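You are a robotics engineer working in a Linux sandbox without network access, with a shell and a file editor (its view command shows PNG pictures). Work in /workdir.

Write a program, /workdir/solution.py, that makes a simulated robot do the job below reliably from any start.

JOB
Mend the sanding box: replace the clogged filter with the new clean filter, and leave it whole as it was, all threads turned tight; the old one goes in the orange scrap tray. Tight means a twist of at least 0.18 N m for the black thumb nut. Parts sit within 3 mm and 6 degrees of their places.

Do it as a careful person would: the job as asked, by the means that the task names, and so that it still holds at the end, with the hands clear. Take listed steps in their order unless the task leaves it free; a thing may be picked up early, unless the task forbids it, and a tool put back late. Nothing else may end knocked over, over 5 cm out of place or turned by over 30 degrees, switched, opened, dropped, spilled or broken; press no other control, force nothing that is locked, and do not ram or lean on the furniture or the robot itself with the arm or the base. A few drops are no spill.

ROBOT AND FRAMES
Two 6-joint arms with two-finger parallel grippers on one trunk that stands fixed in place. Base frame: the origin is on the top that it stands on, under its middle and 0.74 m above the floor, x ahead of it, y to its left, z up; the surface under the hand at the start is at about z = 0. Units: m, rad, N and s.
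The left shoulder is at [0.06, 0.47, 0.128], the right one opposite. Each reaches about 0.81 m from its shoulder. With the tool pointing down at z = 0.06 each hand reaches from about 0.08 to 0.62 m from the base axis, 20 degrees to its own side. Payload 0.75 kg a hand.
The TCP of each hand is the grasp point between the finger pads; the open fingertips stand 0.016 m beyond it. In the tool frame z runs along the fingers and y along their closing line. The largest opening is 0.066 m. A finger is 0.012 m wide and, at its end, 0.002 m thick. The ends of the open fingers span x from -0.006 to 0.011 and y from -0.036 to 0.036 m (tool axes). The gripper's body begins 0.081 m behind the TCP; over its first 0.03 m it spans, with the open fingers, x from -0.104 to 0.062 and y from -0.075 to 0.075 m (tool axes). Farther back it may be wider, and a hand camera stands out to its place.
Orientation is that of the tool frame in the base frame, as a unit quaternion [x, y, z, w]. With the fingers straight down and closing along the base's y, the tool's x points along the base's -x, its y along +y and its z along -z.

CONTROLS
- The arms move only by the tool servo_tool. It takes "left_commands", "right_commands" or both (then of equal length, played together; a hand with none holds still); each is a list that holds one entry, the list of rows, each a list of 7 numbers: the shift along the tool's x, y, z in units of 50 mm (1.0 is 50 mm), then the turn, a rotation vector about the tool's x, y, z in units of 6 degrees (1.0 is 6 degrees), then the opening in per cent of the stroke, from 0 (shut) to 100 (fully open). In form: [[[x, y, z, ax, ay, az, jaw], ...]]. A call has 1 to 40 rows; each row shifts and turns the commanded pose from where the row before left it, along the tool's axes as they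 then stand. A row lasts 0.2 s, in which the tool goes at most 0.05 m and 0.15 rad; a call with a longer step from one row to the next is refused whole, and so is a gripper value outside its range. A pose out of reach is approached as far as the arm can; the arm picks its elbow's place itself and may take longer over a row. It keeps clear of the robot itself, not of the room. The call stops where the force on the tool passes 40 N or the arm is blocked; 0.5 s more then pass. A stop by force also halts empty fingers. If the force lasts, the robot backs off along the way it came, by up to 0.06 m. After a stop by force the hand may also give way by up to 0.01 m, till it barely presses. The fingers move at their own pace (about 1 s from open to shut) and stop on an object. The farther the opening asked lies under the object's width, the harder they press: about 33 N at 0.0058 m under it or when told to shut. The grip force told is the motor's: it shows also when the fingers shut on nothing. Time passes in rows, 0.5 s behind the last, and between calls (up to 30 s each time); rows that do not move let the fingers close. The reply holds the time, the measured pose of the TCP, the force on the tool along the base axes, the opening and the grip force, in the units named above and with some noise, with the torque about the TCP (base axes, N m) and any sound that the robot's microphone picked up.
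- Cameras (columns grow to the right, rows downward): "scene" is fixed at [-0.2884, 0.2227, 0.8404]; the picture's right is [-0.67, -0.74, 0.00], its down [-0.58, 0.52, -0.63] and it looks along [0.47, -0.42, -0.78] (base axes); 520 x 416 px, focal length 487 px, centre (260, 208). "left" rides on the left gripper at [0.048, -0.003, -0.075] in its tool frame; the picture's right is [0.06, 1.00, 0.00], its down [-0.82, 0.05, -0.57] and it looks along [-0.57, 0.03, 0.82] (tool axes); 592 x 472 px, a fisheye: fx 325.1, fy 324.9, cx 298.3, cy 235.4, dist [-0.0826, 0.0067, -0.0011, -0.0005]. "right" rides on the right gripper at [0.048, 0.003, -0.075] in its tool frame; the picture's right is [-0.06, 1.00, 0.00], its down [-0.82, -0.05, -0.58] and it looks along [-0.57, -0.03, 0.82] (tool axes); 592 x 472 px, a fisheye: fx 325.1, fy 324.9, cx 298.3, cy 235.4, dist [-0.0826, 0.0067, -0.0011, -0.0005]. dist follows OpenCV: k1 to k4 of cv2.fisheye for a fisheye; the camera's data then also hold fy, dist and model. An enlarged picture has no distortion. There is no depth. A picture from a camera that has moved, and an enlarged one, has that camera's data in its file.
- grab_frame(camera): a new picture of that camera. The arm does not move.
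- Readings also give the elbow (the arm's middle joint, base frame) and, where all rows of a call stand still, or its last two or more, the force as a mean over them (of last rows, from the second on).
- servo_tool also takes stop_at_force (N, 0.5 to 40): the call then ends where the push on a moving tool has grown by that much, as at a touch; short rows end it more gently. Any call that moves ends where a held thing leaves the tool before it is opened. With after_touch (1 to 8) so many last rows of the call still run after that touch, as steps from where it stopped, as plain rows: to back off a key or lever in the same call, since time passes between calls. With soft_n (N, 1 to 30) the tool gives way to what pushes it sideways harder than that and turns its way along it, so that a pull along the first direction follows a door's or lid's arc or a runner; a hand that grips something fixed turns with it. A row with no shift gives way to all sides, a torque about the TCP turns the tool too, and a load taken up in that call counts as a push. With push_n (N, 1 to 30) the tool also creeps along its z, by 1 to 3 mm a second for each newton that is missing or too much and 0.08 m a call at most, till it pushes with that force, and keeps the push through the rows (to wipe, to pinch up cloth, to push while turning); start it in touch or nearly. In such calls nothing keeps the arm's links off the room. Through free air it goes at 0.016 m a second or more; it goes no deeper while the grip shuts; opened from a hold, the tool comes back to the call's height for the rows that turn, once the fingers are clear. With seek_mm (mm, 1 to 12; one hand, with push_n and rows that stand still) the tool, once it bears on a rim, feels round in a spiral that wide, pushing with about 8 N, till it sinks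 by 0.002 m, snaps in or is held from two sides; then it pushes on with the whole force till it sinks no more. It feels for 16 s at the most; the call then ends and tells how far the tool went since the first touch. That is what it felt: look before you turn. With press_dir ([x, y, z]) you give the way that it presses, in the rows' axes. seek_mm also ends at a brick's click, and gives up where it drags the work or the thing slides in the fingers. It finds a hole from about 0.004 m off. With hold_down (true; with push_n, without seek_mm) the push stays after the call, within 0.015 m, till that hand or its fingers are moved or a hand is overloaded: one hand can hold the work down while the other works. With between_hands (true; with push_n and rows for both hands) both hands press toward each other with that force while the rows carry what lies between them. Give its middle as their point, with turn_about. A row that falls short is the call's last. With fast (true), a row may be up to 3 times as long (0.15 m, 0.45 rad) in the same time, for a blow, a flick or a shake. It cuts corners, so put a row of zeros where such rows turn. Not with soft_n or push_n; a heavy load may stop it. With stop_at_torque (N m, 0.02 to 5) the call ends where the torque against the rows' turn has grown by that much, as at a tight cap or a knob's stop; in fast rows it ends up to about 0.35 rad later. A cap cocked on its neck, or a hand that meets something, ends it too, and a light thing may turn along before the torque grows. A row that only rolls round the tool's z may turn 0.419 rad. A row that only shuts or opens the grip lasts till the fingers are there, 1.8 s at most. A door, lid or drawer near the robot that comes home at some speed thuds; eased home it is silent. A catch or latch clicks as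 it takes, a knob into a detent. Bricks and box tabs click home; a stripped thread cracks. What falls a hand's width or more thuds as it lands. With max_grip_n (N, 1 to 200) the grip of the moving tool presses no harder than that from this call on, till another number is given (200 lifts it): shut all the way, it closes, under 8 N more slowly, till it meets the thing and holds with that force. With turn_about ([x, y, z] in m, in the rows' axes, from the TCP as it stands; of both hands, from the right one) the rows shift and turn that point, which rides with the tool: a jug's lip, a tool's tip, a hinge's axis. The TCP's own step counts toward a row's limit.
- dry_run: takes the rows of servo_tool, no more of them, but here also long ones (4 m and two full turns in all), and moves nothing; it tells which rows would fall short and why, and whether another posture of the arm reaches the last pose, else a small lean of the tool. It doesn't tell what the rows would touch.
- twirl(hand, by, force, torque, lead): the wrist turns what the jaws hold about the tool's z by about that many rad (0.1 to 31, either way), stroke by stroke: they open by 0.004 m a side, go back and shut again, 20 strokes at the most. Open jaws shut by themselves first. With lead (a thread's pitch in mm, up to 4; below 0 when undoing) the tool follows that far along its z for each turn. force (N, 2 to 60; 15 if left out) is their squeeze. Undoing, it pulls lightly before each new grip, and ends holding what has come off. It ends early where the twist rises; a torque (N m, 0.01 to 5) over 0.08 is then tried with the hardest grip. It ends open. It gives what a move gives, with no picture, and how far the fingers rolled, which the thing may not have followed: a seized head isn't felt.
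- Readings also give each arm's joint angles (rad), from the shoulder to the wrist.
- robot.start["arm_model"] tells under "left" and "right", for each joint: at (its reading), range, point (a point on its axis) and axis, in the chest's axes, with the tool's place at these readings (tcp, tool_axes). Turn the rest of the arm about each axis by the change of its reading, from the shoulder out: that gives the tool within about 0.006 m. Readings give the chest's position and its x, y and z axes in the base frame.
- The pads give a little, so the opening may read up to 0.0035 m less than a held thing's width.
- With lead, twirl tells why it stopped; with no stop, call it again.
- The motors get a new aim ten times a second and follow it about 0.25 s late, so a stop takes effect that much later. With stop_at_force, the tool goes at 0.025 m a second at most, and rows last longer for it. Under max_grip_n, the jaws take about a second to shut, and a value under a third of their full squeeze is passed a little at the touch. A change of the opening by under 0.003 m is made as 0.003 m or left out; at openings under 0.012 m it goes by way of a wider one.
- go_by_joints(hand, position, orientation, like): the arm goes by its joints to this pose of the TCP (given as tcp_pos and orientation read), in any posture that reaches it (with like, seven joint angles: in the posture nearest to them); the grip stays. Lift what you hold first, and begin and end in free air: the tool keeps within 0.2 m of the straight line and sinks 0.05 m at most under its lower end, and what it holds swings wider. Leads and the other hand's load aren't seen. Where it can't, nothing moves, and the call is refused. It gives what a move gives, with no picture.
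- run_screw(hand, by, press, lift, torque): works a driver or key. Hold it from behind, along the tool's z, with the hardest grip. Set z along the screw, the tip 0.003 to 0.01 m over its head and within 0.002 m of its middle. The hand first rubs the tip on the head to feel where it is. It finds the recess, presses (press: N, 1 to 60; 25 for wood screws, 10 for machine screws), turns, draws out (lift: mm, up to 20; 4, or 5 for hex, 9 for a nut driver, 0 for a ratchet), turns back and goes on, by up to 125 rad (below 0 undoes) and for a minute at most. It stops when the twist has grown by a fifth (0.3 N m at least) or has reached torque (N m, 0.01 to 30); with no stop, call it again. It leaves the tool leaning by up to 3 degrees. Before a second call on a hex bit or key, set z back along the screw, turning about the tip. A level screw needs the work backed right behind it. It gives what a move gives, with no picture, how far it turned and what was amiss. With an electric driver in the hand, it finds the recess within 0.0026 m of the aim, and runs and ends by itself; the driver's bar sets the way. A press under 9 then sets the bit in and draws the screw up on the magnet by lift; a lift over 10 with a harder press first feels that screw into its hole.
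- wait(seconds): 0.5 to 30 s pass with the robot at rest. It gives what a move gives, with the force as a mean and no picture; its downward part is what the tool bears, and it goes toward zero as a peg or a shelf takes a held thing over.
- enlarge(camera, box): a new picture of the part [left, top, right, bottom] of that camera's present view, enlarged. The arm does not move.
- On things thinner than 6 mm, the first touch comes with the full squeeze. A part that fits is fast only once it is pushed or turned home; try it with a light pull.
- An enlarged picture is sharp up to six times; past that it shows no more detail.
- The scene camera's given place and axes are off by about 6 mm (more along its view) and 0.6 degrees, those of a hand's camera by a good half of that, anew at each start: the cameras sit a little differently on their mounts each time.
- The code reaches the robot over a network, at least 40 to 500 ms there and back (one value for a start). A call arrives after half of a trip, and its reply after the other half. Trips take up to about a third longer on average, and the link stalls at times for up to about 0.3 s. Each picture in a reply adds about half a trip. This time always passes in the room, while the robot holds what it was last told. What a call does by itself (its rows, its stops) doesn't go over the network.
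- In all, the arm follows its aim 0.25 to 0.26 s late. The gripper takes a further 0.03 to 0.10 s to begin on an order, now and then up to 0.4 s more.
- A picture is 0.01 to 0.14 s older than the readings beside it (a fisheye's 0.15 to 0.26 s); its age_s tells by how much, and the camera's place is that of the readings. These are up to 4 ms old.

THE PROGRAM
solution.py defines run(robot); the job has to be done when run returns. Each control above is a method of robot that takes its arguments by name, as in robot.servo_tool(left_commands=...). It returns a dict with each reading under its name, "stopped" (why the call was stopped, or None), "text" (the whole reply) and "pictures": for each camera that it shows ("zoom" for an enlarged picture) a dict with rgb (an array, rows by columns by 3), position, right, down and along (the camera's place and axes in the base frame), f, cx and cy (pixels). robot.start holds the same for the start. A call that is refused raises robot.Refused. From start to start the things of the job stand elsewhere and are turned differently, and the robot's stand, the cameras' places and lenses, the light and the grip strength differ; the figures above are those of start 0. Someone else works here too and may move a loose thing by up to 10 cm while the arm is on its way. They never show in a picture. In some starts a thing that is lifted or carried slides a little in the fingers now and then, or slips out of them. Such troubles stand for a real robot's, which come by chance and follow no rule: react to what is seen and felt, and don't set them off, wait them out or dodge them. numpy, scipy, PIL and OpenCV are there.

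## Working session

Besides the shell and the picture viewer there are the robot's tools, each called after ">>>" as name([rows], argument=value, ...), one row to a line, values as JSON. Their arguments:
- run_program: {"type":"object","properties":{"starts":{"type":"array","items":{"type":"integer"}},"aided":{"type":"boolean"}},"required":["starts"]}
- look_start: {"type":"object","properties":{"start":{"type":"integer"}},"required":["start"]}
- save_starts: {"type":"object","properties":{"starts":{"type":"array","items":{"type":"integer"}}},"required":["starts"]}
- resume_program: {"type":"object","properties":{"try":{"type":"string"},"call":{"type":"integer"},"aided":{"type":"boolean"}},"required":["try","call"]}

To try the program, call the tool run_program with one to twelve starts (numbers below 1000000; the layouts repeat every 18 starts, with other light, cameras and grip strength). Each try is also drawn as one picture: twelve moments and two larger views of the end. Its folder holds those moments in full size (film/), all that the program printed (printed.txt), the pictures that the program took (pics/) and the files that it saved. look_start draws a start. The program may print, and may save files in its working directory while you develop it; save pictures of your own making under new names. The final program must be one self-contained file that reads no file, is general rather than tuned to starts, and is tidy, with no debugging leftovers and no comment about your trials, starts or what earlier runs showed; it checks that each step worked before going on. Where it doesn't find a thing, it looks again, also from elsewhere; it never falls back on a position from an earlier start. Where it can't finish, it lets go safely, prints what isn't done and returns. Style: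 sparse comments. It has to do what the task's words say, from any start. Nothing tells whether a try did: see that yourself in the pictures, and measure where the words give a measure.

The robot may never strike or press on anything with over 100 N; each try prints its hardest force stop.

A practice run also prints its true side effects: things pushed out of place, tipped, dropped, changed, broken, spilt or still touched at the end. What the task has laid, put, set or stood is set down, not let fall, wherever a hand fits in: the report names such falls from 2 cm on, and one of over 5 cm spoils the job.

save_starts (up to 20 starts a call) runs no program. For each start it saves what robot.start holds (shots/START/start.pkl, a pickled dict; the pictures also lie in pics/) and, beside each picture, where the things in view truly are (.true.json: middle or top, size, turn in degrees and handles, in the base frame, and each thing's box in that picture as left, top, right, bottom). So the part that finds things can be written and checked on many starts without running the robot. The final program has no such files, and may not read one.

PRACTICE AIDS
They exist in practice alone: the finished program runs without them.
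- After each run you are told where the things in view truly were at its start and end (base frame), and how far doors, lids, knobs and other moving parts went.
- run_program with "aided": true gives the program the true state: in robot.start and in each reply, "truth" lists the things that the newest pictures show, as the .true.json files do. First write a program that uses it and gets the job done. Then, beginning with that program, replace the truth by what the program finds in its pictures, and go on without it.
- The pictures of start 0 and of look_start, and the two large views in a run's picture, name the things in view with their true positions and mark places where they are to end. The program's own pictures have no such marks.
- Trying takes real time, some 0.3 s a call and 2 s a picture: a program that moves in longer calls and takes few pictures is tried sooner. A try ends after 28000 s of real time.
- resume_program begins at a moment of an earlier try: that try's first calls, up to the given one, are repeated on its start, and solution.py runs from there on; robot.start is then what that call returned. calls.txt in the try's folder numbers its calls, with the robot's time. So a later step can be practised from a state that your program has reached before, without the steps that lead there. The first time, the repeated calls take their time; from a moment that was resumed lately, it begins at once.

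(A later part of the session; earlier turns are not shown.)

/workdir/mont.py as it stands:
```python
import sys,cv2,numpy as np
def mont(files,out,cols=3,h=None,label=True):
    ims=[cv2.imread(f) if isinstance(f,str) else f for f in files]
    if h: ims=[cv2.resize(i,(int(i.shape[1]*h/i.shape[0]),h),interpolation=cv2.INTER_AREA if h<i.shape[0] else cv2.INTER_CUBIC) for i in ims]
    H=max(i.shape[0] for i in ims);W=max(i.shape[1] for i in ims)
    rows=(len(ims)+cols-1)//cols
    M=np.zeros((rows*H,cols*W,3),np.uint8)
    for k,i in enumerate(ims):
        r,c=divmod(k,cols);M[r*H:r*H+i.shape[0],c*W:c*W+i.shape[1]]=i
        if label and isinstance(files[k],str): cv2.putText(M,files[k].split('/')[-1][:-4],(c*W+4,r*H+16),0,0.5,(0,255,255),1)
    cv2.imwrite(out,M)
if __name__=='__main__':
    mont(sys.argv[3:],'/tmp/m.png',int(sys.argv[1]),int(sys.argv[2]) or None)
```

>>> run_program(starts=[0,1,7], aided=true)

```text
start 0: the program ran to its end; ended at 468 s after 406 calls; force stops 1, the hardest at 43 N; side effects: none; picture: runs/009_start0/film.png
truly, at the start (base frame, m): clean filter middle [0.106, -0.282, 0.03], turned -99.0 degrees; slatted grille middle [0.16, -0.045, 0.095], turned -90.0 degrees; black thumb nut middle [0.16, 0.033, 0.094], turned -90.0 degrees; black thumb nut middle [0.16, -0.123, 0.094], turned -90.0 degrees; clogged filter middle [0.16, -0.045, 0.062], turned -90.0 degrees; scrap tray top [0.185, 0.155, 0.014], turned -90.0 degrees; sanding box middle [0.175, -0.045, 0.056], turned -90.0 degrees; repair board middle [0.21, -0.045, 0.005], turned -90.0 degrees; orange scrap tray middle [0.185, 0.155, 0.023], turned -90.0 degrees; sanding box leaflet middle [0.532, -0.03, 0.133], turned -78.0 degrees
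truly, at the end (base frame, m): clean filter middle [0.106, -0.282, 0.03], turned -99.0 degrees; slatted grille middle [0.261, 0.329, 0.011], turned 2.0 degrees; black thumb nut middle [0.3, 0.013, 0.018], turned 164.0 degrees; black thumb nut middle [0.301, -0.103, 0.018], turned 166.0 degrees; clogged filter middle [0.18, 0.159, 0.034], turned 0.0 degrees; scrap tray top [0.185, 0.155, 0.014], turned -90.0 degrees; orange scrap tray middle [0.185, 0.155, 0.023], turned -90.0 degrees; sanding box middle [0.175, -0.044, 0.056], turned -90.0 degrees; repair board middle [0.21, -0.045, 0.005], turned -90.0 degrees; folded blue t-shirt middle [0.31, 0.653, 0.031], turned -89.0 degrees; folded blue t-shirt middle [0.313, 0.657, 0.01], turned -91.0 degrees

start 1: the program ran to its end; ended at 547 s after 435 calls; force stops 9, the hardest at 54 N; side effects: none; picture: runs/009_start1/film.png
truly, at the start (base frame, m): clean filter middle [0.163, -0.249, 0.03], turned 36.0 degrees; slatted grille middle [0.16, 0.005, 0.095], turned -90.0 degrees; black thumb nut middle [0.16, 0.083, 0.094], turned -90.0 degrees; black thumb nut middle [0.16, -0.073, 0.094], turned -90.0 degrees; clogged filter middle [0.16, 0.005, 0.062], turned -90.0 degrees; scrap tray top [0.185, 0.205, 0.014], turned -90.0 degrees; sanding box leaflet middle [0.482, 0.065, 0.133], turned -92.0 degrees; orange scrap tray middle [0.185, 0.205, 0.023], turned -90.0 degrees; sanding box middle [0.175, 0.005, 0.056], turned -90.0 degrees; repair board middle [0.21, 0.005, 0.005], turned -90.0 degrees
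truly, at the end (base frame, m): clean filter middle [0.163, -0.249, 0.03], turned 36.0 degrees; slatted grille middle [0.191, 0.204, 0.046], turned 0.0 degrees; black thumb nut middle [0.302, 0.066, 0.018], turned 167.0 degrees; black thumb nut middle [0.301, -0.053, 0.018], turned 165.0 degrees; clogged filter middle [0.16, 0.005, 0.062], turned -90.0 degrees; scrap tray top [0.185, 0.205, 0.014], turned -90.0 degrees; orange scrap tray middle [0.185, 0.205, 0.023], turned -90.0 degrees; sanding box middle [0.175, 0.005, 0.056], turned -90.0 degrees; sanding box leaflet middle [0.482, 0.065, 0.133], turned -92.0 degrees; repair board middle [0.21, 0.005, 0.005], turned -90.0 degrees; folded blue t-shirt middle [0.31, 0.703, 0.031], turned -89.0 degrees; folded blue t-shirt middle [0.313, 0.707, 0.01], turned -91.0 degrees

start 7: the program ran to its end; ended at 475 s after 376 calls; force stops 8, the hardest at 55 N; side effects: sander grille is still touched; picture: runs/009_start7/film.png
truly, at the start (base frame, m): clean filter middle [0.083, -0.286, 0.03], turned -15.0 degrees; slatted grille middle [0.16, -0.045, 0.095], turned -90.0 degrees; black thumb nut middle [0.16, 0.033, 0.094], turned -90.0 degrees; black thumb nut middle [0.16, -0.123, 0.094], turned -90.0 degrees; clogged filter middle [0.16, -0.045, 0.062], turned -90.0 degrees; scrap tray top [0.185, 0.155, 0.014], turned -90.0 degrees; sanding box middle [0.175, -0.045, 0.056], turned -90.0 degrees; repair board middle [0.21, -0.045, 0.005], turned -90.0 degrees; orange scrap tray middle [0.185, 0.155, 0.023], turned -90.0 degrees; sanding box leaflet middle [0.518, -0.08, 0.133], turned -81.0 degrees
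truly, at the end (base frame, m): clean filter middle [0.083, -0.286, 0.03], turned -15.0 degrees; slatted grille middle [0.233, 0.325, 0.213], turned 0.0 degrees; black thumb nut middle [0.301, 0.016, 0.018], turned 159.0 degrees; black thumb nut middle [0.3, -0.104, 0.018], turned 167.0 degrees; clogged filter middle [0.16, -0.045, 0.062], turned -90.0 degrees; scrap tray top [0.185, 0.154, 0.014], turned -90.0 degrees; orange scrap tray middle [0.185, 0.154, 0.023], turned -90.0 degrees; sanding box middle [0.175, -0.045, 0.056], turned -90.0 degrees; repair board middle [0.21, -0.045, 0.005], turned -90.0 degrees; folded blue t-shirt middle [0.31, 0.653, 0.031], turned -89.0 degrees; folded blue t-shirt middle [0.313, 0.657, 0.01], turned -91.0 degrees
```

```bash
cd /workdir; cut -c1-260 runs/009_start0/notes.txt
```

```text
3 7 left mount 0.96 118 [ 1.49  2.03 10.61 -0.17  0.22 -0.12]
7 14 right mount 0.96 118 [ 2.09 -3.26  0.12  0.06 -0.26  0.04]
11 21 fix left 0.7 578 [-2.09  3.6   5.94  0.01  3.62  3.57]
14 25 fix left 0.67 432 [-3.04  3.8   5.48 -0.49  3.62  4.59]
25 33 fix left 0.67 422 [-3.04  3.88  4.81 -0.49  3.62  4.66]
25 33 nut 0.51 36 [-78.77  -0.06  16.04] [([0.16, 0.033, 0.094], -90.0, 0), ([0.16, -0.123, 0.094], -90.0, 0)]
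31 39 fix left 0.67 413 [-3.22  3.88  4.08 -0.48  3.55  4.75]
32 39 dry -0.24 1 left hand would fall short: row 15 (row 15: joint 6 at its end (1 is at the shoulder); short by 0.001 m and 0.175 rad; another posture of the arm reaches the last pose)
33 39 dry -0.24 -1 every row is in reach
45 49 fix left 0.76 195 [-3.05  3.77  5.5  -0.1   3.31  4.71]
45 49 nut 0.58 36 [-78.13  -0.62  14.43] [([0.16, 0.033, 0.094], -90.0, 0), ([0.16, -0.123, 0.094], -90.0, 0)]
47 54 stroke 0 -5.38 26.2 26.2 [-77.09  -0.7   25.  ] [ 0.8 -3.6  0.6] [0.11, -0.05, 0.01] None
57 65 fix left 0.75 190 [-2.97  4.    5.61 -0.06  3.38  4.56]
57 65 nut 0.62 36 [-78.4   -0.68  14.77] [([0.16, 0.033, 0.095], -142.0, 0), ([0.16, -0.123, 0.094], -90.0, 0)]
59 69 stroke 1 -5.39 26.9 26.9 [-77.91  -0.2   23.81] [-2.8  3.9 -2.4] [0.07, -0.19, -0.05] None
66 77 fix left 0.77 184 [-3.45  3.64  5.26  0.03  3.35  4.86]
66 77 nut 0.66 36 [-78.35  -0.68  15.82] [([0.16, 0.033, 0.096], 166.0, 0), ([0.16, -0.123, 0.094], -90.0, 0)]
68 82 stroke 2 -5.38 26.7 26.7 [-76.96  -0.69  22.56] [-0.2 -0.6 -4.8] [0.0, -0.27, -0.02] None
72 88 fix left 0.76 186 [-3.15  3.33  6.   -0.14  3.33  4.82]
72 88 nut 0.6 36 [-78.37  -0.66  16.64] [([0.16, 0.033, 0.097], 114.0, 0), ([0.16, -0.123, 0.094], -90.0, 0)]
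74 92 stroke 3 -5.39 26.0 26.0 [-77.85  -0.08  22.  ] [-0.2  0.9  4.8] [-0.03, -0.16, -0.04] None
78 98 fix left 0.73 188 [-3.2   3.91  4.43  0.1   3.43  4.84]
78 98 nut 0.62 36 [-78.43  -0.71  17.31] [([0.16, 0.033, 0.098], 63.0, 0), ([0.16, -0.123, 0.094], -90.0, 0)]
80 102 stroke 4 -5.39 26.7 26.5 [-79.14  -0.5   24.83] [ 0.1  2.7 -0.2] [-0.13, -0.25, -0.05] None
87 111 fix left 0.76 194 [-2.67  3.14  5.9  -0.14  3.44  4.72]
87 111 nut 0.63 36 [-78.33  -0.66  18.32] [([0.16, 0.033, 0.099], 11.0, 0), ([0.16, -0.123, 0.094], -90.0, 0)]
89 115 stroke 5 -5.39 26.9 26.9 [-77.56  -0.31  26.2 ] [ 1.4 -5.2  0.7] [0.13, -0.19, 0.01] None
95 122 fix left 0.75 189 [-3.02  3.56  5.61 -0.04  3.35  4.64]
95 122 nut 0.58 36 [-78.27  -0.64  19.32] [([0.16, 0.033, 0.1], -40.0, 0), ([0.16, -0.123, 0.094], -90.0, 0)]
97 127 stroke 6 -5.39 26.2 26.2 [-77.78  -0.65  24.81] [-0.8  1.8  2. ] [0.01, -0.07, -0.04] None
103 134 fix left 0.76 194 [-1.12  3.49  5.81 -0.07  3.42  4.67]
103 134 nut 0.62 36 [-78.16  -0.59  20.24] [([0.16, 0.033, 0.1], -89.0, 0), ([0.16, -0.123, 0.094], -90.0, 0)]
105 139 stroke 7 -5.39 26.5 26.2 [-77.87   1.45  26.71] [ 1.1 -1.6  7.1] [0.16, 0.07, -0.02] None
109 144 fix left 0.76 189 [-2.93  4.19  4.53  0.15  3.42  4.65]
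109 144 nut 0.61 36 [-78.36  -0.76  19.73] [([0.16, 0.033, 0.1], -142.0, 0), ([0.16, -0.123, 0.094], -90.0, 0)]
111 149 stroke 8 -5.39 26.9 26.9 [-77.92  -1.06  29.63] [2.5 1.3 0.7] [0.12, 0.0, 0.0] None
117 155 fix left 0.65 402 [-2.35  1.96  6.69 -0.81  3.44  4.65]
117 155 nut 0.43 35 [-76.87  -0.47  17.39] [([0.16, 0.033, 0.1], 164.0, 0), ([0.16, -0.123, 0.094], -90.0, 0)]
120 156 fix left 0.67 333 [-3.04  3.38  5.09 -0.48  3.58  4.7 ]
120 156 nut 0.11 21 [-79.96   0.33  19.13] [([0.16, 0.034, 0.101], 164.0, 0), ([0.16, -0.123, 0.094], -90.0, 0)]
122 158 fix left 0.68 334 [-3.11  3.69  4.34 -0.47  3.56  4.68]
122 158 nut 0.43 24 [-77.13   0.37  22.14] [([0.16, 0.033, 0.104], 164.0, 0), ([0.16, -0.123, 0.094], -90.0, 0)]
125 161 fix left 0.66 338 [-3.13  4.06  4.15 -0.37  3.53  4.58]
125 161 nut 0.4 24 [-77.69   0.5   31.13] [([0.16, 0.032, 0.111], 163.0, 1), ([0.16, -0.123, 0.094], -90.0, 0)]
128 162 fix left 0.64 336 [-3.09  3.77  4.85 -0.43  3.49  4.44]
128 162 nut 0.4 23 [-77.26   0.87  42.25] [([0.161, 0.032, 0.121], 164.0, 0), ([0.16, -0.123, 0.094], -90.0, 0)]
136 174 lower [-1.11 -2.79 -1.55 -0.48  0.15  0.28] [-0.1  2.   5.4]
137 175 lower [-1.51 -2.69 -1.55 -0.41  0.23  0.12] [-2.1 -0.4  6.6]
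141 176 [([0.3, 0.013, 0.018], 164.0, 0), ([0.16, -0.123, 0.094], -90.0, 0)]
155 189 fix left 0.72 424 [-3.13  4.    4.74 -0.54  3.45  4.46]
168 203 fix right 0.78 528 [-2.45  5.66  2.27  1.84 -0.43  3.97]
175 210 fix right 0.82 418 [-2.46  5.22  1.99  1.85 -0.12  3.86]
179 213 fix right 0.82 414 [-2.53  5.12  2.05  1.85 -0.11  4.08]
179 213 nut 0.65 36 [77.08  0.2  13.78] [([0.3, 0.013, 0.018], 164.0, 0), ([0.16, -0.123, 0.094], -90.0, 0)]
183 216 fix right 0.78 410 [-2.52  5.28  0.92  1.64 -0.09  4.13]
184 216 dry -0.24 1 every row is in reach
185 216 dry -0.24 -1 right hand would fall short: row 15 (row 15: joint 6 at its end (1 is at the shoulder); short by 0.002 m and 0.157 rad; another posture of the arm reaches the last pose)
188 220 fix right 0.72 190 [-2.35  4.68  2.18  1.99 -0.16  4.16]
188 220 nut 0.55 36 [77.04 -0.21 16.15] [([0.3, 0.013, 0.018], 164.0, 0), ([0.16, -0.123, 0.094], -90.0, 0)]
190 224 stroke 0 -5.39 26.2 26.0 [77.55  0.69 23.58] [-2.4 -5.6  2.6] [-0.25, -0.08, -0.01] None
194 230 fix right 0.72 192 [-2.22  5.21  1.51  2.18 -0.2   4.08]
194 230 nut 0.55 36 [77.27 -0.18 16.64] [([0.3, 0.013, 0.018], 164.0, 0), ([0.16, -0.123, 0.095], -142.0, 0)]
196 234 stroke 1 -5.39 26.9 26.7 [77.01  0.82 23.31] [-2.  -2.6  4. ] [-0.06, -0.16, -0.03] None
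200 239 fix right 0.72 190 [-1.98  4.95  1.6   2.02 -0.2   4.14]
200 239 nut 0.53 36 [77.18 -0.11 17.64] [([0.3, 0.013, 0.018], 164.0, 0), ([0.16, -0.123, 0.096], 167.0, 0)]
202 244 stroke 2 -5.39 26.7 26.7 [78.56  0.03 24.9 ] [2.3 6.2 0.2] [0.12, 0.13, 0.01] None
206 249 fix right 0.72 194 [-2.35  4.57  2.07  2.25 -0.14  4.08]
206 249 nut 0.53 36 [77.29 -0.22 18.29] [([0.3, 0.013, 0.018], 164.0, 0), ([0.16, -0.123, 0.097], 116.0, 0)]
208 254 stroke 3 -5.4 26.0 26.0 [77.75  0.68 24.47] [-2.7 -9.2  3.7] [0.01, -0.16, 0.03] None
213 260 fix right 0.75 193 [-2.05  4.99  1.72  2.18 -0.11  3.92]
213 260 nut 0.56 36 [77.28 -0.18 19.15] [([0.3, 0.013, 0.018], 164.0, 0), ([0.16, -0.123, 0.098], 66.0, 0)]
215 264 stroke 4 -5.39 26.7 26.2 [77.14  0.79 26.12] [1.3 3.5 1. ] [0.09, -0.06, -0.07] None
225 274 fix right 0.73 197 [-1.93  4.28  2.62  2.28 -0.26  3.9 ]
225 274 nut 0.57 36 [77.17 -0.22 20.18] [([0.3, 0.013, 0.018], 164.0, 0), ([0.16, -0.123, 0.099], 10.0, 0)]
227 279 stroke 5 -5.38 26.9 26.9 [77.95  0.9  26.42] [-2.2 -9.9  2.6] [0.0, -0.16, -0.02] None
231 285 fix right 0.76 196 [-2.14  5.35  1.64  2.13 -0.03  4.05]
231 285 nut 0.58 36 [77.04 -0.21 21.13] [([0.3, 0.013, 0.018], 164.0, 0), ([0.16, -0.123, 0.1], -42.0, 0)]
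233 289 stroke 6 -5.4 26.9 26.9 [77.37  0.3  25.54] [ 2.5  2.4 -4.2] [0.12, -0.26, -0.03] None
238 295 fix right 0.74 199 [-2.16  4.52  1.66  2.11 -0.13  3.87]
238 295 nut 0.56 36 [77.17 -0.23 21.9 ] [([0.3, 0.013, 0.018], 164.0, 0), ([0.16, -0.123, 0.1], -94.0, 0)]
240 300 stroke 7 -5.39 26.0 26.0 [78.29 -0.14 27.56] [1.4 1.7 0.3] [-0.11, 0.06, 0.0] None
243 304 fix right 0.74 201 [-1.91  4.78  1.69  2.09 -0.01  6.09]
243 304 nut 0.6 36 [77.12 -0.4  21.56] [([0.3, 0.013, 0.018], 164.0, 0), ([0.16, -0.122, 0.1], -144.0, 0)]
245 309 stroke 8 -5.39 26.7 26.7 [78.04  0.32 28.29] [1.3 0.6 0.6] [0.03, -0.07, 0.02] None
252 315 fix right 0.74 382 [-1.44  4.79  2.14  1.79 -0.08  4.06]
252 315 nut 0.45 36 [76.64 -0.08 17.66] [([0.3, 0.013, 0.018], 164.0, 0), ([0.16, -0.123, 0.1], 165.0, 0)]
255 317 fix right 0.74 312 [-2.38  5.04  2.27  1.78  0.02  4.07]
255 317 nut 0.15 24 [77.85  0.06 14.55] [([0.3, 0.013, 0.018], 164.0, 0), ([0.16, -0.123, 0.101], 164.0, 0)]
257 318 fix right 0.77 313 [-2.62  5.02  2.09  1.77 -0.23  4.01]
257 318 nut 0.57 25 [76.35  0.39 22.79] [([0.3, 0.013, 0.018], 164.0, 0), ([0.16, -0.122, 0.104], 166.0, 0)]
260 320 fix right 0.77 314 [-2.28  5.1   2.23  1.76 -0.19  4.  ]
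260 320 nut 0.61 25 [76.5   0.51 29.03] [([0.3, 0.013, 0.018], 164.0, 0), ([0.16, -0.122, 0.11], 166.0, 0)]
263 322 fix right 0.76 318 [-2.4   5.17  2.22  1.74 -0.24  4.  ]
263 322 nut 0.57 25 [77.17 -1.12 38.68] [([0.3, 0.013, 0.018], 164.0, 0), ([0.159, -0.123, 0.119], 166.0, 1)]
272 332 lower [-0.04 -0.91  1.12  0.12 -0.08 -0.34] [-1.9 -4.6 19.6]
273 334 lower [-0.04 -0.81  1.12  0.21 -0.16 -0.34] [-1.8 -5.5 17.2]
277 335 [([0.3, 0.013, 0.018], 164.0, 0), ([0.301, -0.103, 0.018], 166.0, 0)]
291 348 fix right 0.84 418 [-2.34  4.93  2.03  1.82 -0.05  4.05]
297 355 fix left 0.74 484 [-1.51  2.9   5.63 -0.16  3.52  3.61]
309 365 fix left 0.77 261 [-0.92  4.8   5.85  0.14  3.67  4.04]
313 369 fix left 0.67 232 [-0.34  4.23  5.38 -0.13  3.66  4.31]
314 370 op 5.3
315 370 fix left 0.65 182 [-0.73  3.72  5.75 -0.26  3.51  4.19]
318 373 [([0.16, -0.044, 0.098], -90.0, 0)]
320 374 [([0.159, -0.044, 0.109], -90.0, 1)]
322 376 [([0.162, -0.039, 0.119], -90.0, 2)]
330 387 lower [ 0.3   0.47  1.95 -0.33 -0.28  0.1 ] [-8.9  5.3 30.4]
331 389 left stopped stopped in row 4 (left hand): the force on the tool passed its limit at 43 N (the readings are from after the stop); the commanded pose is now the measured one
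331 389 lower [ 0.3   0.37  1.95 -0.32 -0.51  0.1 ] [-0.8  1.1  3.7]
339 394 [([0.261, 0.329, 0.011], 2.0, 0)]
347 406 fix left 0.71 585 [-1.47  3.93  6.02 -0.37  3.39  3.79]
358 415 fix left 0.63 195 [-0.69  3.66  6.4  -0.28  3.48  4.07]
362 418 fix left 0.75 178 [-0.73  3.63  5.59 -0.44  3.64  4.17]
367 422 fix left 0.72 161 [-0.19  3.52  5.82 -0.48  3.73  4.34]
368 424 op 6.9
371 426 [([0.161, -0.044, 0.072], -90.0, 0)] [ 0.5 -1.9 -3.1]
373 427 [([0.16, -0.044, 0.086], -90.0, 0)] [ 1.1 -2.  -3.3]
375 429 [([0.16, -0.042, 0.102], -90.0, 0)] [-0.3  0.  -2.8]
377 431 [([0.162, -0.043, 0.118], -90.0, 0)] [-0.2 -1.8 -1.8]
379 433 [([0.159, -0.042, 0.133], -90.0, 0)] [-0.2  4.6 -3.2]
387 445 lower [-0.17  1.81  2.32 -0.37 -0.18 -0.35] [-1.2  3.4 22.7]
388 446 lower [ 0.03  1.01  2.32 -0.36 -0.41 -0.35] [-1.5  6.8 14.6]
394 452 [([0.18, 0.159, 0.034], 0.0, 0)]
399 460 fix right 0.83 297 [-3.83  4.95  2.83  1.57 -0.32  4.05]
404 464 fix right 0.79 234 [-4.48  5.51  3.14  1.93 -0.3   4.06]
```

```bash
cd /workdir; for s in 1 7; do echo == $s; grep -v -e ' fix ' -e ' nut ' -e dry runs/009_start$s/notes.txt | cut -c1-220; done
```

```text
== 1
3 6 left mount 0.91 118 [-3.37 -0.91 -3.64  0.16  0.27 -0.09]
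7 13 right mount 0.98 118 [-4.73 -3.46  1.26  0.04 -0.13 -0.09]
39 48 stroke 0 -5.38 26.2 26.2 [-78.36   0.59  22.14] [ 0.6 -7.8  0. ] [0.03, -0.15, -0.05] None
45 59 stroke 1 -5.39 26.6 26.6 [-78.63   0.59  23.3 ] [0.5 4.1 6.2] [0.18, 0.15, -0.03] None
55 74 stroke 2 -5.39 26.9 26.9 [-77.05   0.29  22.07] [ 3.2 -5.6  1. ] [0.15, 0.21, -0.03] None
60 84 stroke 3 -5.39 26.4 26.2 [-77.78   0.28  23.06] [ 2.8 -3.2  1.3] [0.18, 0.13, -0.02] None
69 97 stroke 4 -5.39 26.4 26.2 [-77.79   0.48  24.03] [ 0.8 -0.1  0.2] [0.14, 0.09, -0.03] None
77 110 stroke 5 -5.38 26.9 26.9 [-77.77   0.22  24.81] [ 0.8  2.7 -2.9] [-0.11, -0.19, -0.01] None
92 129 stroke 6 -5.38 26.9 26.9 [-77.83   0.6   26.17] [ 1.5 -6.7 -1. ] [0.0, -0.24, -0.02] None
100 142 stroke 7 -5.39 26.2 26.2 [-78.85   0.33  26.  ] [ 1.5 -2.2  0.6] [-0.1, -0.03, 0.02] None
106 152 stroke 8 -5.4 26.9 26.9 [-77.71   0.19  29.11] [-2.1  6.3  0.6] [-0.03, 0.03, -0.03] None
129 176 lower [-0.25  0.06 -1.88  0.04  0.23 -0.11] [-1.8  0.5 13.4]
130 177 lower [-0.25  0.06 -1.88  0.04  0.23 -0.11] [-1.1  0.7 13.2]
134 180 [([0.302, 0.066, 0.018], 167.0, 0), ([0.16, -0.073, 0.094], -90.0, 0)]
148 198 right stopped stopped in row 17 (left hand): the force on the tool passed its limit at 45 N (the readings are from after the stop) (hand on the other arm); the commanded pose is now the measured one
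187 237 stroke 0 -5.39 26.6 26.6 [78.88 -1.16 22.21] [-0.3  4.9 -0.9] [0.15, 0.11, -0.04] None
193 247 stroke 1 -5.38 26.9 26.9 [78.63  0.69 23.17] [-2.2 -4.   2.5] [-0.31, -0.08, -0.01] None
206 264 stroke 2 -5.39 26.2 26.2 [77.94  0.57 24.42] [ 1.3  3.5 -0.4] [-0.2, -0.27, 0.01] None
212 274 stroke 3 -5.39 26.4 26.4 [77.29  1.03 25.65] [ 4.3  7.6 -0.6] [-0.12, 0.01, -0.04] None
219 286 stroke 4 -5.38 26.9 26.9 [78.14  0.36 25.54] [-2.8 -5.8  0.7] [-0.22, -0.12, -0.03] None
227 298 stroke 5 -5.38 26.4 26.4 [78.46  0.31 28.07] [1.8 5.9 0.5] [-0.1, 0.1, 0.0] None
237 312 stroke 6 -5.39 26.2 26.2 [78.38 -0.49 27.77] [-1.3  0.6 10.8] [-0.13, 0.06, 0.03] None
250 329 stroke 7 -5.38 26.9 26.9 [78.22 -0.48 28.72] [-0.5  0.7  6.3] [0.2, -0.06, -0.03] None
257 340 stroke 8 -5.39 26.9 26.9 [78.23 -0.22 29.42] [-3.2 -3.4  0. ] [0.01, 0.07, 0.03] None
281 365 lower [-0.89  1.77  1.55  0.52  0.3   0.15] [-1.7 -2.5 15.3]
282 366 lower [-0.69  1.97  1.35  0.44  0.06 -0.18] [-1.5 -1.3 17.3]
286 368 [([0.302, 0.066, 0.018], 167.0, 0), ([0.301, -0.053, 0.018], 165.0, 0)]
328 412 op 5.3
332 414 [([0.159, 0.005, 0.096], -90.0, 0)]
334 416 [([0.159, 0.006, 0.107], -90.0, 0)]
336 417 [([0.159, 0.008, 0.121], -90.0, 0)]
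343 429 lower [-0.21  0.55 -0.13  0.23  0.17 -0.15] [-8.   4.  29.8]
344 431 lower [-0.21  0.55 -0.23  0.23  0.06 -0.14] [-7.3  3.6 30.3]
352 442 [([0.273, 0.383, 0.116], 0.0, 0)]
371 471 left stopped stopped in row 2 (left hand): the force on the tool passed its limit at 44 N (the readings are from after the stop); the commanded pose is now the measured one
375 476 left stopped stopped in row 2 (left hand): the force on the tool passed its limit at 47 N (the readings are from after the stop); the commanded pose is now the measured one
379 479 left stopped stopped in row 4 (left hand): the force on the tool passed its limit at 44 N (the readings are from after the stop); the commanded pose is now the measured one
381 482 left stopped stopped in row 3 (left hand): the force on the tool passed its limit at 54 N (the readings are from after the stop); the commanded pose is now the measured one
383 484 left stopped stopped in row 3 (left hand): the force on the tool passed its limit at 50 N (the readings are from after the stop); the commanded pose is now the measured one
385 487 left stopped stopped in row 3 (left hand): the force on the tool passed its limit at 50 N (the readings are from after the stop); the commanded pose is now the measured one
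387 490 left stopped stopped in row 3 (left hand): the force on the tool passed its limit at 46 N (the readings are from after the stop); the commanded pose is now the measured one
389 492 left stopped stopped in row 3 (left hand): the force on the tool passed its limit at 43 N (the readings are from after the stop); the commanded pose is now the measured one
391 494 op 5.5
394 496 [([0.16, 0.005, 0.062], -90.0, 0)] [ 3.4 -8.8 20.7]
396 498 [([0.16, 0.005, 0.062], -90.0, 0)] [ 0.5 -1.4 15.6]
398 500 [([0.16, 0.005, 0.062], -90.0, 0)] [-2.6  6.8  0.2]
400 502 [([0.16, 0.005, 0.062], -90.0, 0)] [-0.6  5.1 -2.6]
402 504 [([0.16, 0.005, 0.062], -90.0, 0)] [-0.1  2.4 -3.4]
409 515 lower [ 0.41 -0.66 -4.02  0.08 -0.05  0.11] [-0.5 -1.1  2.8]
410 517 lower [ 0.01 -0.16 -4.92 -0.03  0.07  0.1 ] [ 2.6 -3.6 -1.6]
416 523 [([0.16, 0.005, 0.062], -90.0, 0)]
== 7
3 7 left mount 0.96 118 [-1.36 -0.12  5.31 -0.18  0.21  0.03]
7 13 right mount 0.97 118 [ 2.08  0.84 -3.3   0.17 -0.19  0.07]
26 35 stroke 0 -5.39 26.2 26.2 [-78.83   0.61  21.55] [ 1.1 -6.1 -0.2] [0.15, -0.09, -0.02] None
33 46 stroke 1 -5.4 26.6 26.6 [-78.07   0.02  21.97] [-0.9  2.4  6.6] [0.15, -0.09, -0.05] None
40 57 stroke 2 -5.38 26.9 26.9 [-77.56   0.24  21.71] [ 1.4 -1.9 -2.4] [0.17, -0.08, 0.0] None
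48 68 stroke 3 -5.38 26.2 26.2 [-76.9    0.23  23.82] [-0.7  3.6  3.8] [0.07, 0.12, -0.03] None
54 78 stroke 4 -5.39 26.2 26.2 [-78.18   0.78  22.26] [-0.1 -1.9  0.8] [-0.09, -0.24, -0.03] None
62 90 stroke 5 -5.39 26.6 26.6 [-77.92   0.34  24.7 ] [ 0.9 -7.5 -4.1] [0.0, -0.14, 0.01] None
70 102 stroke 6 -5.38 26.9 26.9 [-78.5    0.61  24.99] [ 1.9 -4.5  0.5] [0.08, -0.31, -0.06] None
76 112 stroke 7 -5.39 26.6 26.6 [-77.92   0.81  27.46] [-1.   5.2  0.5] [-0.02, -0.04, -0.04] None
83 122 stroke 8 -5.39 26.2 26.2 [-78.68   0.38  27.66] [ 0.5 -6.5  1.2] [-0.01, 0.01, -0.02] None
107 145 lower [-0.54  0.8  -0.37 -0.39 -0.25 -0.22] [0.  0.  8.3]
108 147 lower [-0.64  0.5  -0.47 -0.48 -0.17 -0.22] [-2.6  2.9  3.5]
112 148 [([0.301, 0.016, 0.018], 159.0, 0), ([0.16, -0.123, 0.094], -90.0, 0)]
154 192 stroke 0 -5.39 26.2 26.2 [78.39 -0.24 19.94] [-1.1 -1.6  5.9] [-0.03, -0.08, 0.0] None
161 202 stroke 1 -5.39 26.6 26.6 [78.5   0.22 22.84] [-2.1 -6.8 -0.5] [0.07, -0.16, -0.03] None
169 214 stroke 2 -5.38 26.9 26.9 [78.07  0.25 23.31] [-2.1 -5.   1.6] [-0.16, -0.21, 0.0] None
178 226 stroke 3 -5.39 26.2 26.2 [78.02  1.17 24.77] [-0.5 -1.9  3.4] [-0.12, -0.16, -0.04] None
185 237 stroke 4 -5.38 26.2 26.2 [77.9   0.04 25.52] [ 0.9 -0.6 10.8] [-0.08, -0.11, -0.02] None
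191 247 stroke 5 -5.39 26.9 26.9 [78.82 -0.55 25.92] [ 0.3 -0.2  0.1] [0.04, -0.11, -0.03] None
196 256 stroke 6 -5.39 26.2 26.2 [77.07  0.43 29.95] [-0.9  1.   0.2] [0.0, 0.1, 0.01] None
203 267 stroke 7 -5.39 26.2 26.2 [78.16  0.41 27.67] [1.7 4.1 0.1] [-0.08, 0.09, -0.03] None
208 277 stroke 8 -5.38 26.6 26.6 [78.45 -0.33 28.81] [ 2.7  4.4 -0.7] [-0.08, 0.0, 0.01] None
233 299 lower [-0.36  0.72  0.49  0.02  0.02 -0.33] [ 0.2 -2.6 16.4]
234 301 lower [-0.36  0.82  0.39  0.1  -0.06 -0.32] [-0.2  0.2 16.4]
238 302 [([0.301, 0.017, 0.018], 159.0, 0), ([0.3, -0.103, 0.018], 167.0, 0)]
278 340 op 5.3
282 341 [([0.16, -0.044, 0.096], -90.0, 1)]
284 343 [([0.159, -0.044, 0.102], -90.0, 1)]
286 345 [([0.159, -0.043, 0.119], -90.0, 1)]
295 358 lower [ 1.08  0.27  3.19 -0.14 -0.59 -0.17] [-6.7  6.6 29.7]
296 360 lower [ 1.38  0.47  2.49 -0.25 -0.71 -0.28] [-5.6  8.3 30.5]
304 375 [([0.27, 0.325, 0.113], 0.0, 1)]
320 398 left stopped stopped in row 2 (left hand): the force on the tool passed its limit at 47 N (the readings are from after the stop); the commanded pose is now the measured one
325 403 left stopped stopped in row 2 (left hand): the force on the tool passed its limit at 42 N (the readings are from after the stop); the commanded pose is now the measured one
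328 407 left stopped stopped in row 3 (left hand): the force on the tool passed its limit at 55 N (the readings are from after the stop); the commanded pose is now the measured one
329 408 left stopped stopped in row 3 (left hand): the force on the tool passed its limit at 40 N (the readings are from after the stop); the commanded pose is now the measured one
331 411 left stopped stopped in row 3 (left hand): the force on the tool passed its limit at 47 N (the readings are from after the stop); the commanded pose is now the measured one
333 413 left stopped stopped in row 3 (left hand): the force on the tool passed its limit at 47 N (the readings are from after the stop); the commanded pose is now the measured one
335 416 left stopped stopped in row 3 (left hand): the force on the tool passed its limit at 49 N (the readings are from after the stop); the commanded pose is now the measured one
337 418 left stopped stopped in row 3 (left hand): the force on the tool passed its limit at 53 N (the readings are from after the stop); the commanded pose is now the measured one
339 420 op 5.6
342 422 [([0.16, -0.045, 0.062], -90.0, 0)] [-2.5 12.6 16.5]
344 424 [([0.16, -0.045, 0.062], -90.0, 0)] [-3.8 11.5 16.8]
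346 425 [([0.16, -0.045, 0.061], -90.0, 0)] [-1.5  6.4  1.4]
348 428 [([0.16, -0.045, 0.062], -90.0, 0)] [-0.5  0.3 -3.9]
350 430 [([0.16, -0.045, 0.062], -90.0, 0)] [-0.1  0.3 -3.8]
358 442 lower [-0.47  1.76 -0.88 -0.03 -0.12 -0.28] [-0.7  2.  16.7]
359 443 lower [-0.27  1.06 -0.88  0.09 -0.23 -0.28] [-1.5  5.6  7.9]
365 458 [([0.16, -0.045, 0.062], -90.0, 0)]
```

```bash
cd /workdir/runs/009_start7/pics; ls | grep png | tr '\n' ' '; python3 /workdir/mont.py 3 472 $(ls *_left.png | awk -F_ '$1>=300 && $1<=330' | tail -9)
```

```text
000_left.png 000_right.png 000_scene.png 004_left.png 009_right.png 014_left.png 016_left.png 018_left.png 022_left.png 028_left.png 038_left.png 047_left.png 057_left.png 065_left.png 075_left.png 085_left.png 092_left.png 101_left.png 109_left.png 110_zoom.png 112_left.png 115_left.png 116_zoom.png 118_left.png 119_zoom.png 121_left.png 122_zoom.png 126_left.png 133_left.png 135_left.png 136_zoom.png 138_left.png 139_zoom.png 141_left.png 143_left.png 150_left.png 151_zoom.png 165_right.png 169_right.png 172_right.png 176_right.png 180_right.png 188_right.png 197_right.png 207_right.png 215_right.png 221_right.png 227_right.png 235_right.png 241_right.png 248_right.png 249_zoom.png 251_right.png 253_right.png 254_zoom.png 257_right.png 258_zoom.png 260_right.png 261_zoom.png 265_right.png 271_right.png 274_right.png 275_zoom.png 277_right.png 278_zoom.png 280_right.png 282_right.png 285_right.png 286_zoom.png 291_left.png 292_zoom.png 303_left.png 316_left.png 318_left.png 319_zoom.png 321_left.png 323_left.png 325_left.png 326_zoom.png 329_left.png 337_left.png 339_left.png 341_left.png 344_left.png 345_zoom.png 347_left.png 349_left.png 352_left.png 356_left.png 368_left.png 381_left.png 383_left.png 385_left.png 387_left.png 389_left.png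 391_left.png 393_left.png 395_left.png 397_left.png 404_left.png 407_left.png 409_left.png 416_right.png 417_zoom.png 419_right.png 421_right.png 
```

View /tmp/m.png

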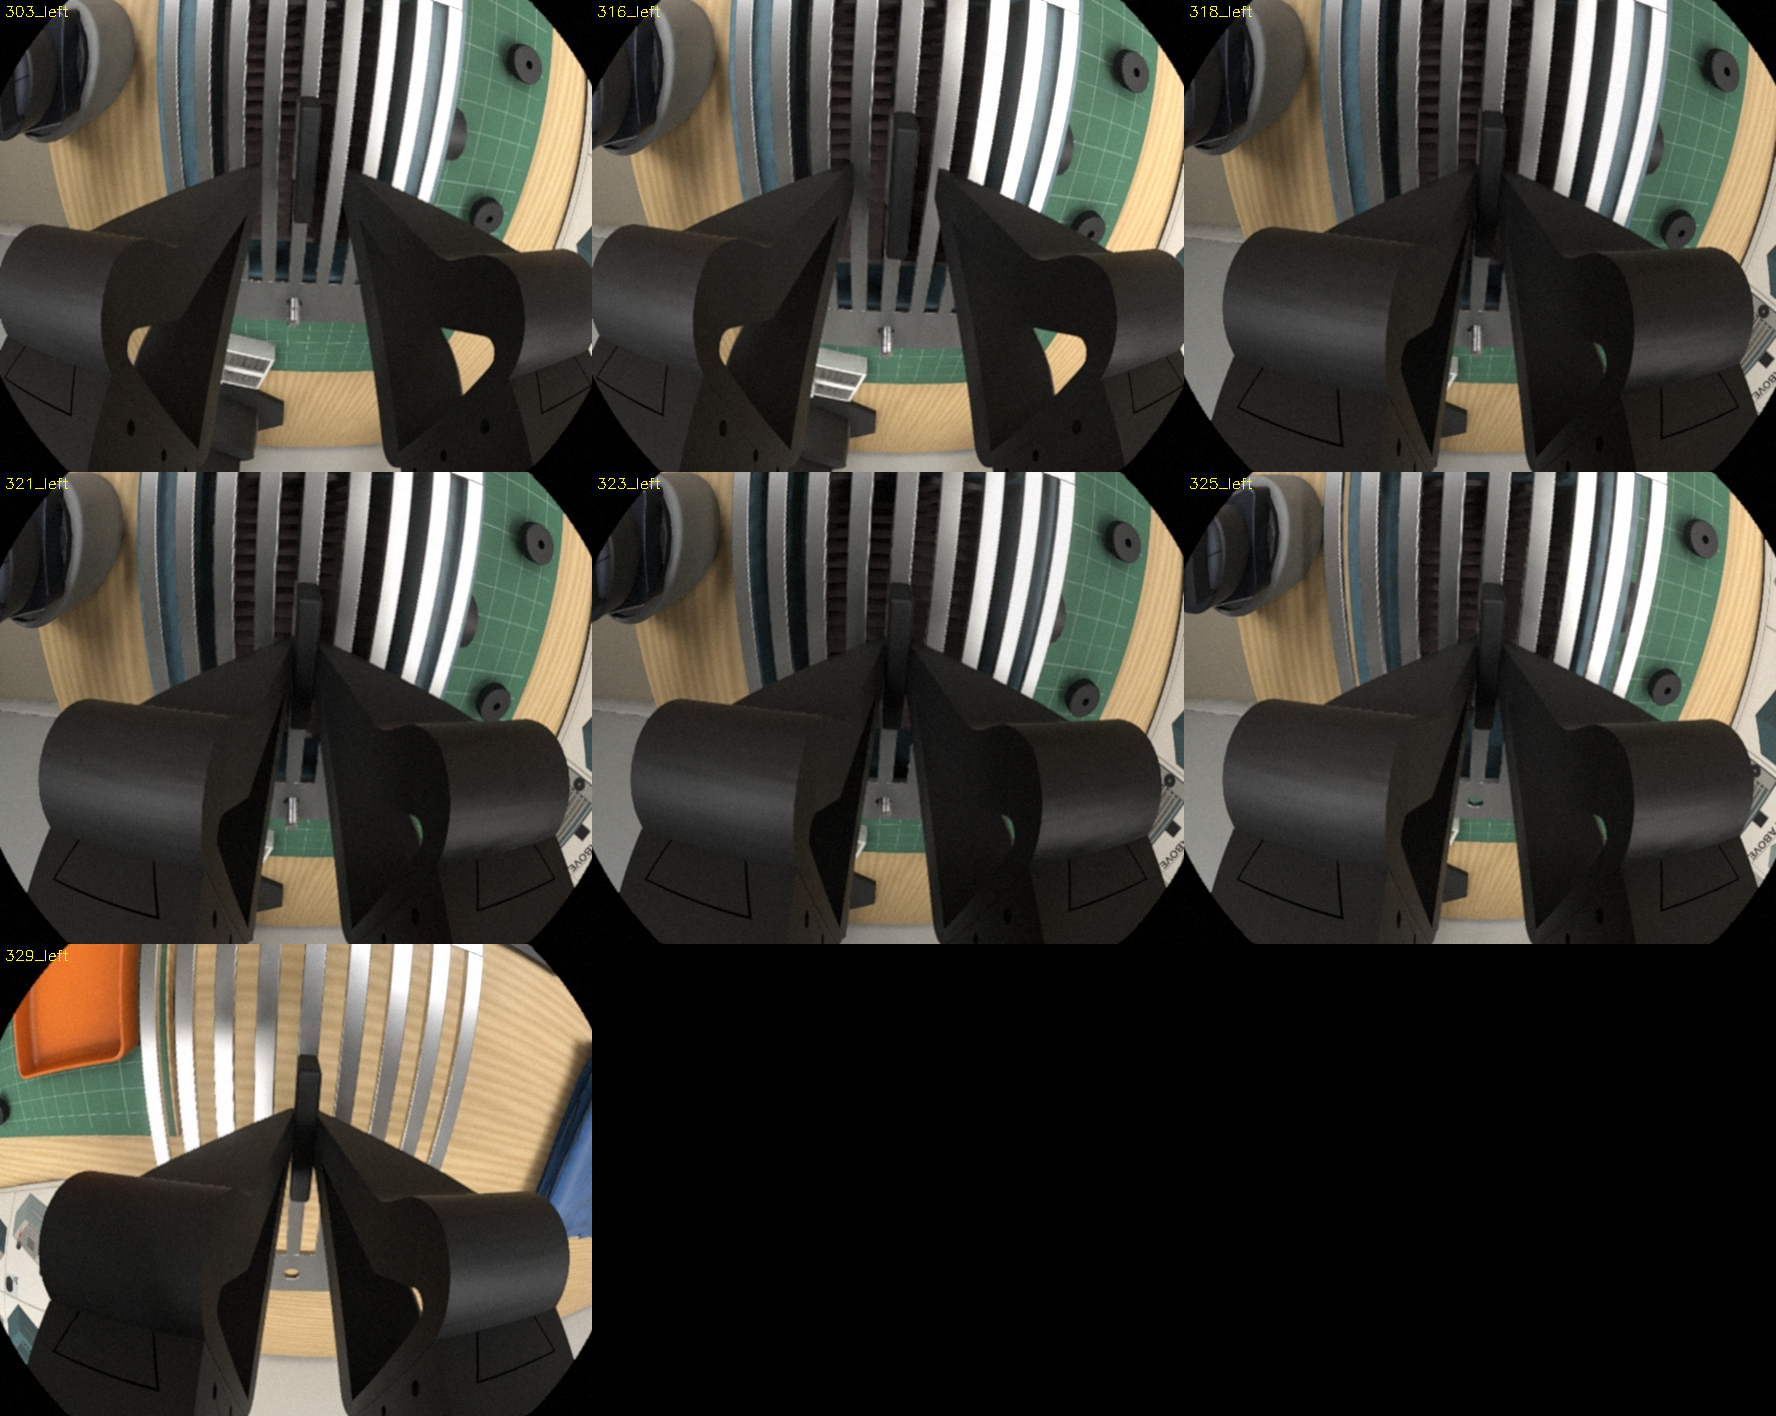

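```bash
cd /workdir/runs/009_start7/pics; python3 /workdir/mont.py 4 450 292_zoom.png 319_zoom.png 326_zoom.png 286_zoom.png 337_left.png 339_left.png 341_left.png 344_left.png 249_zoom.png 254_zoom.png 261_zoom.png 275_zoom.png
```

```text
(no output)
```

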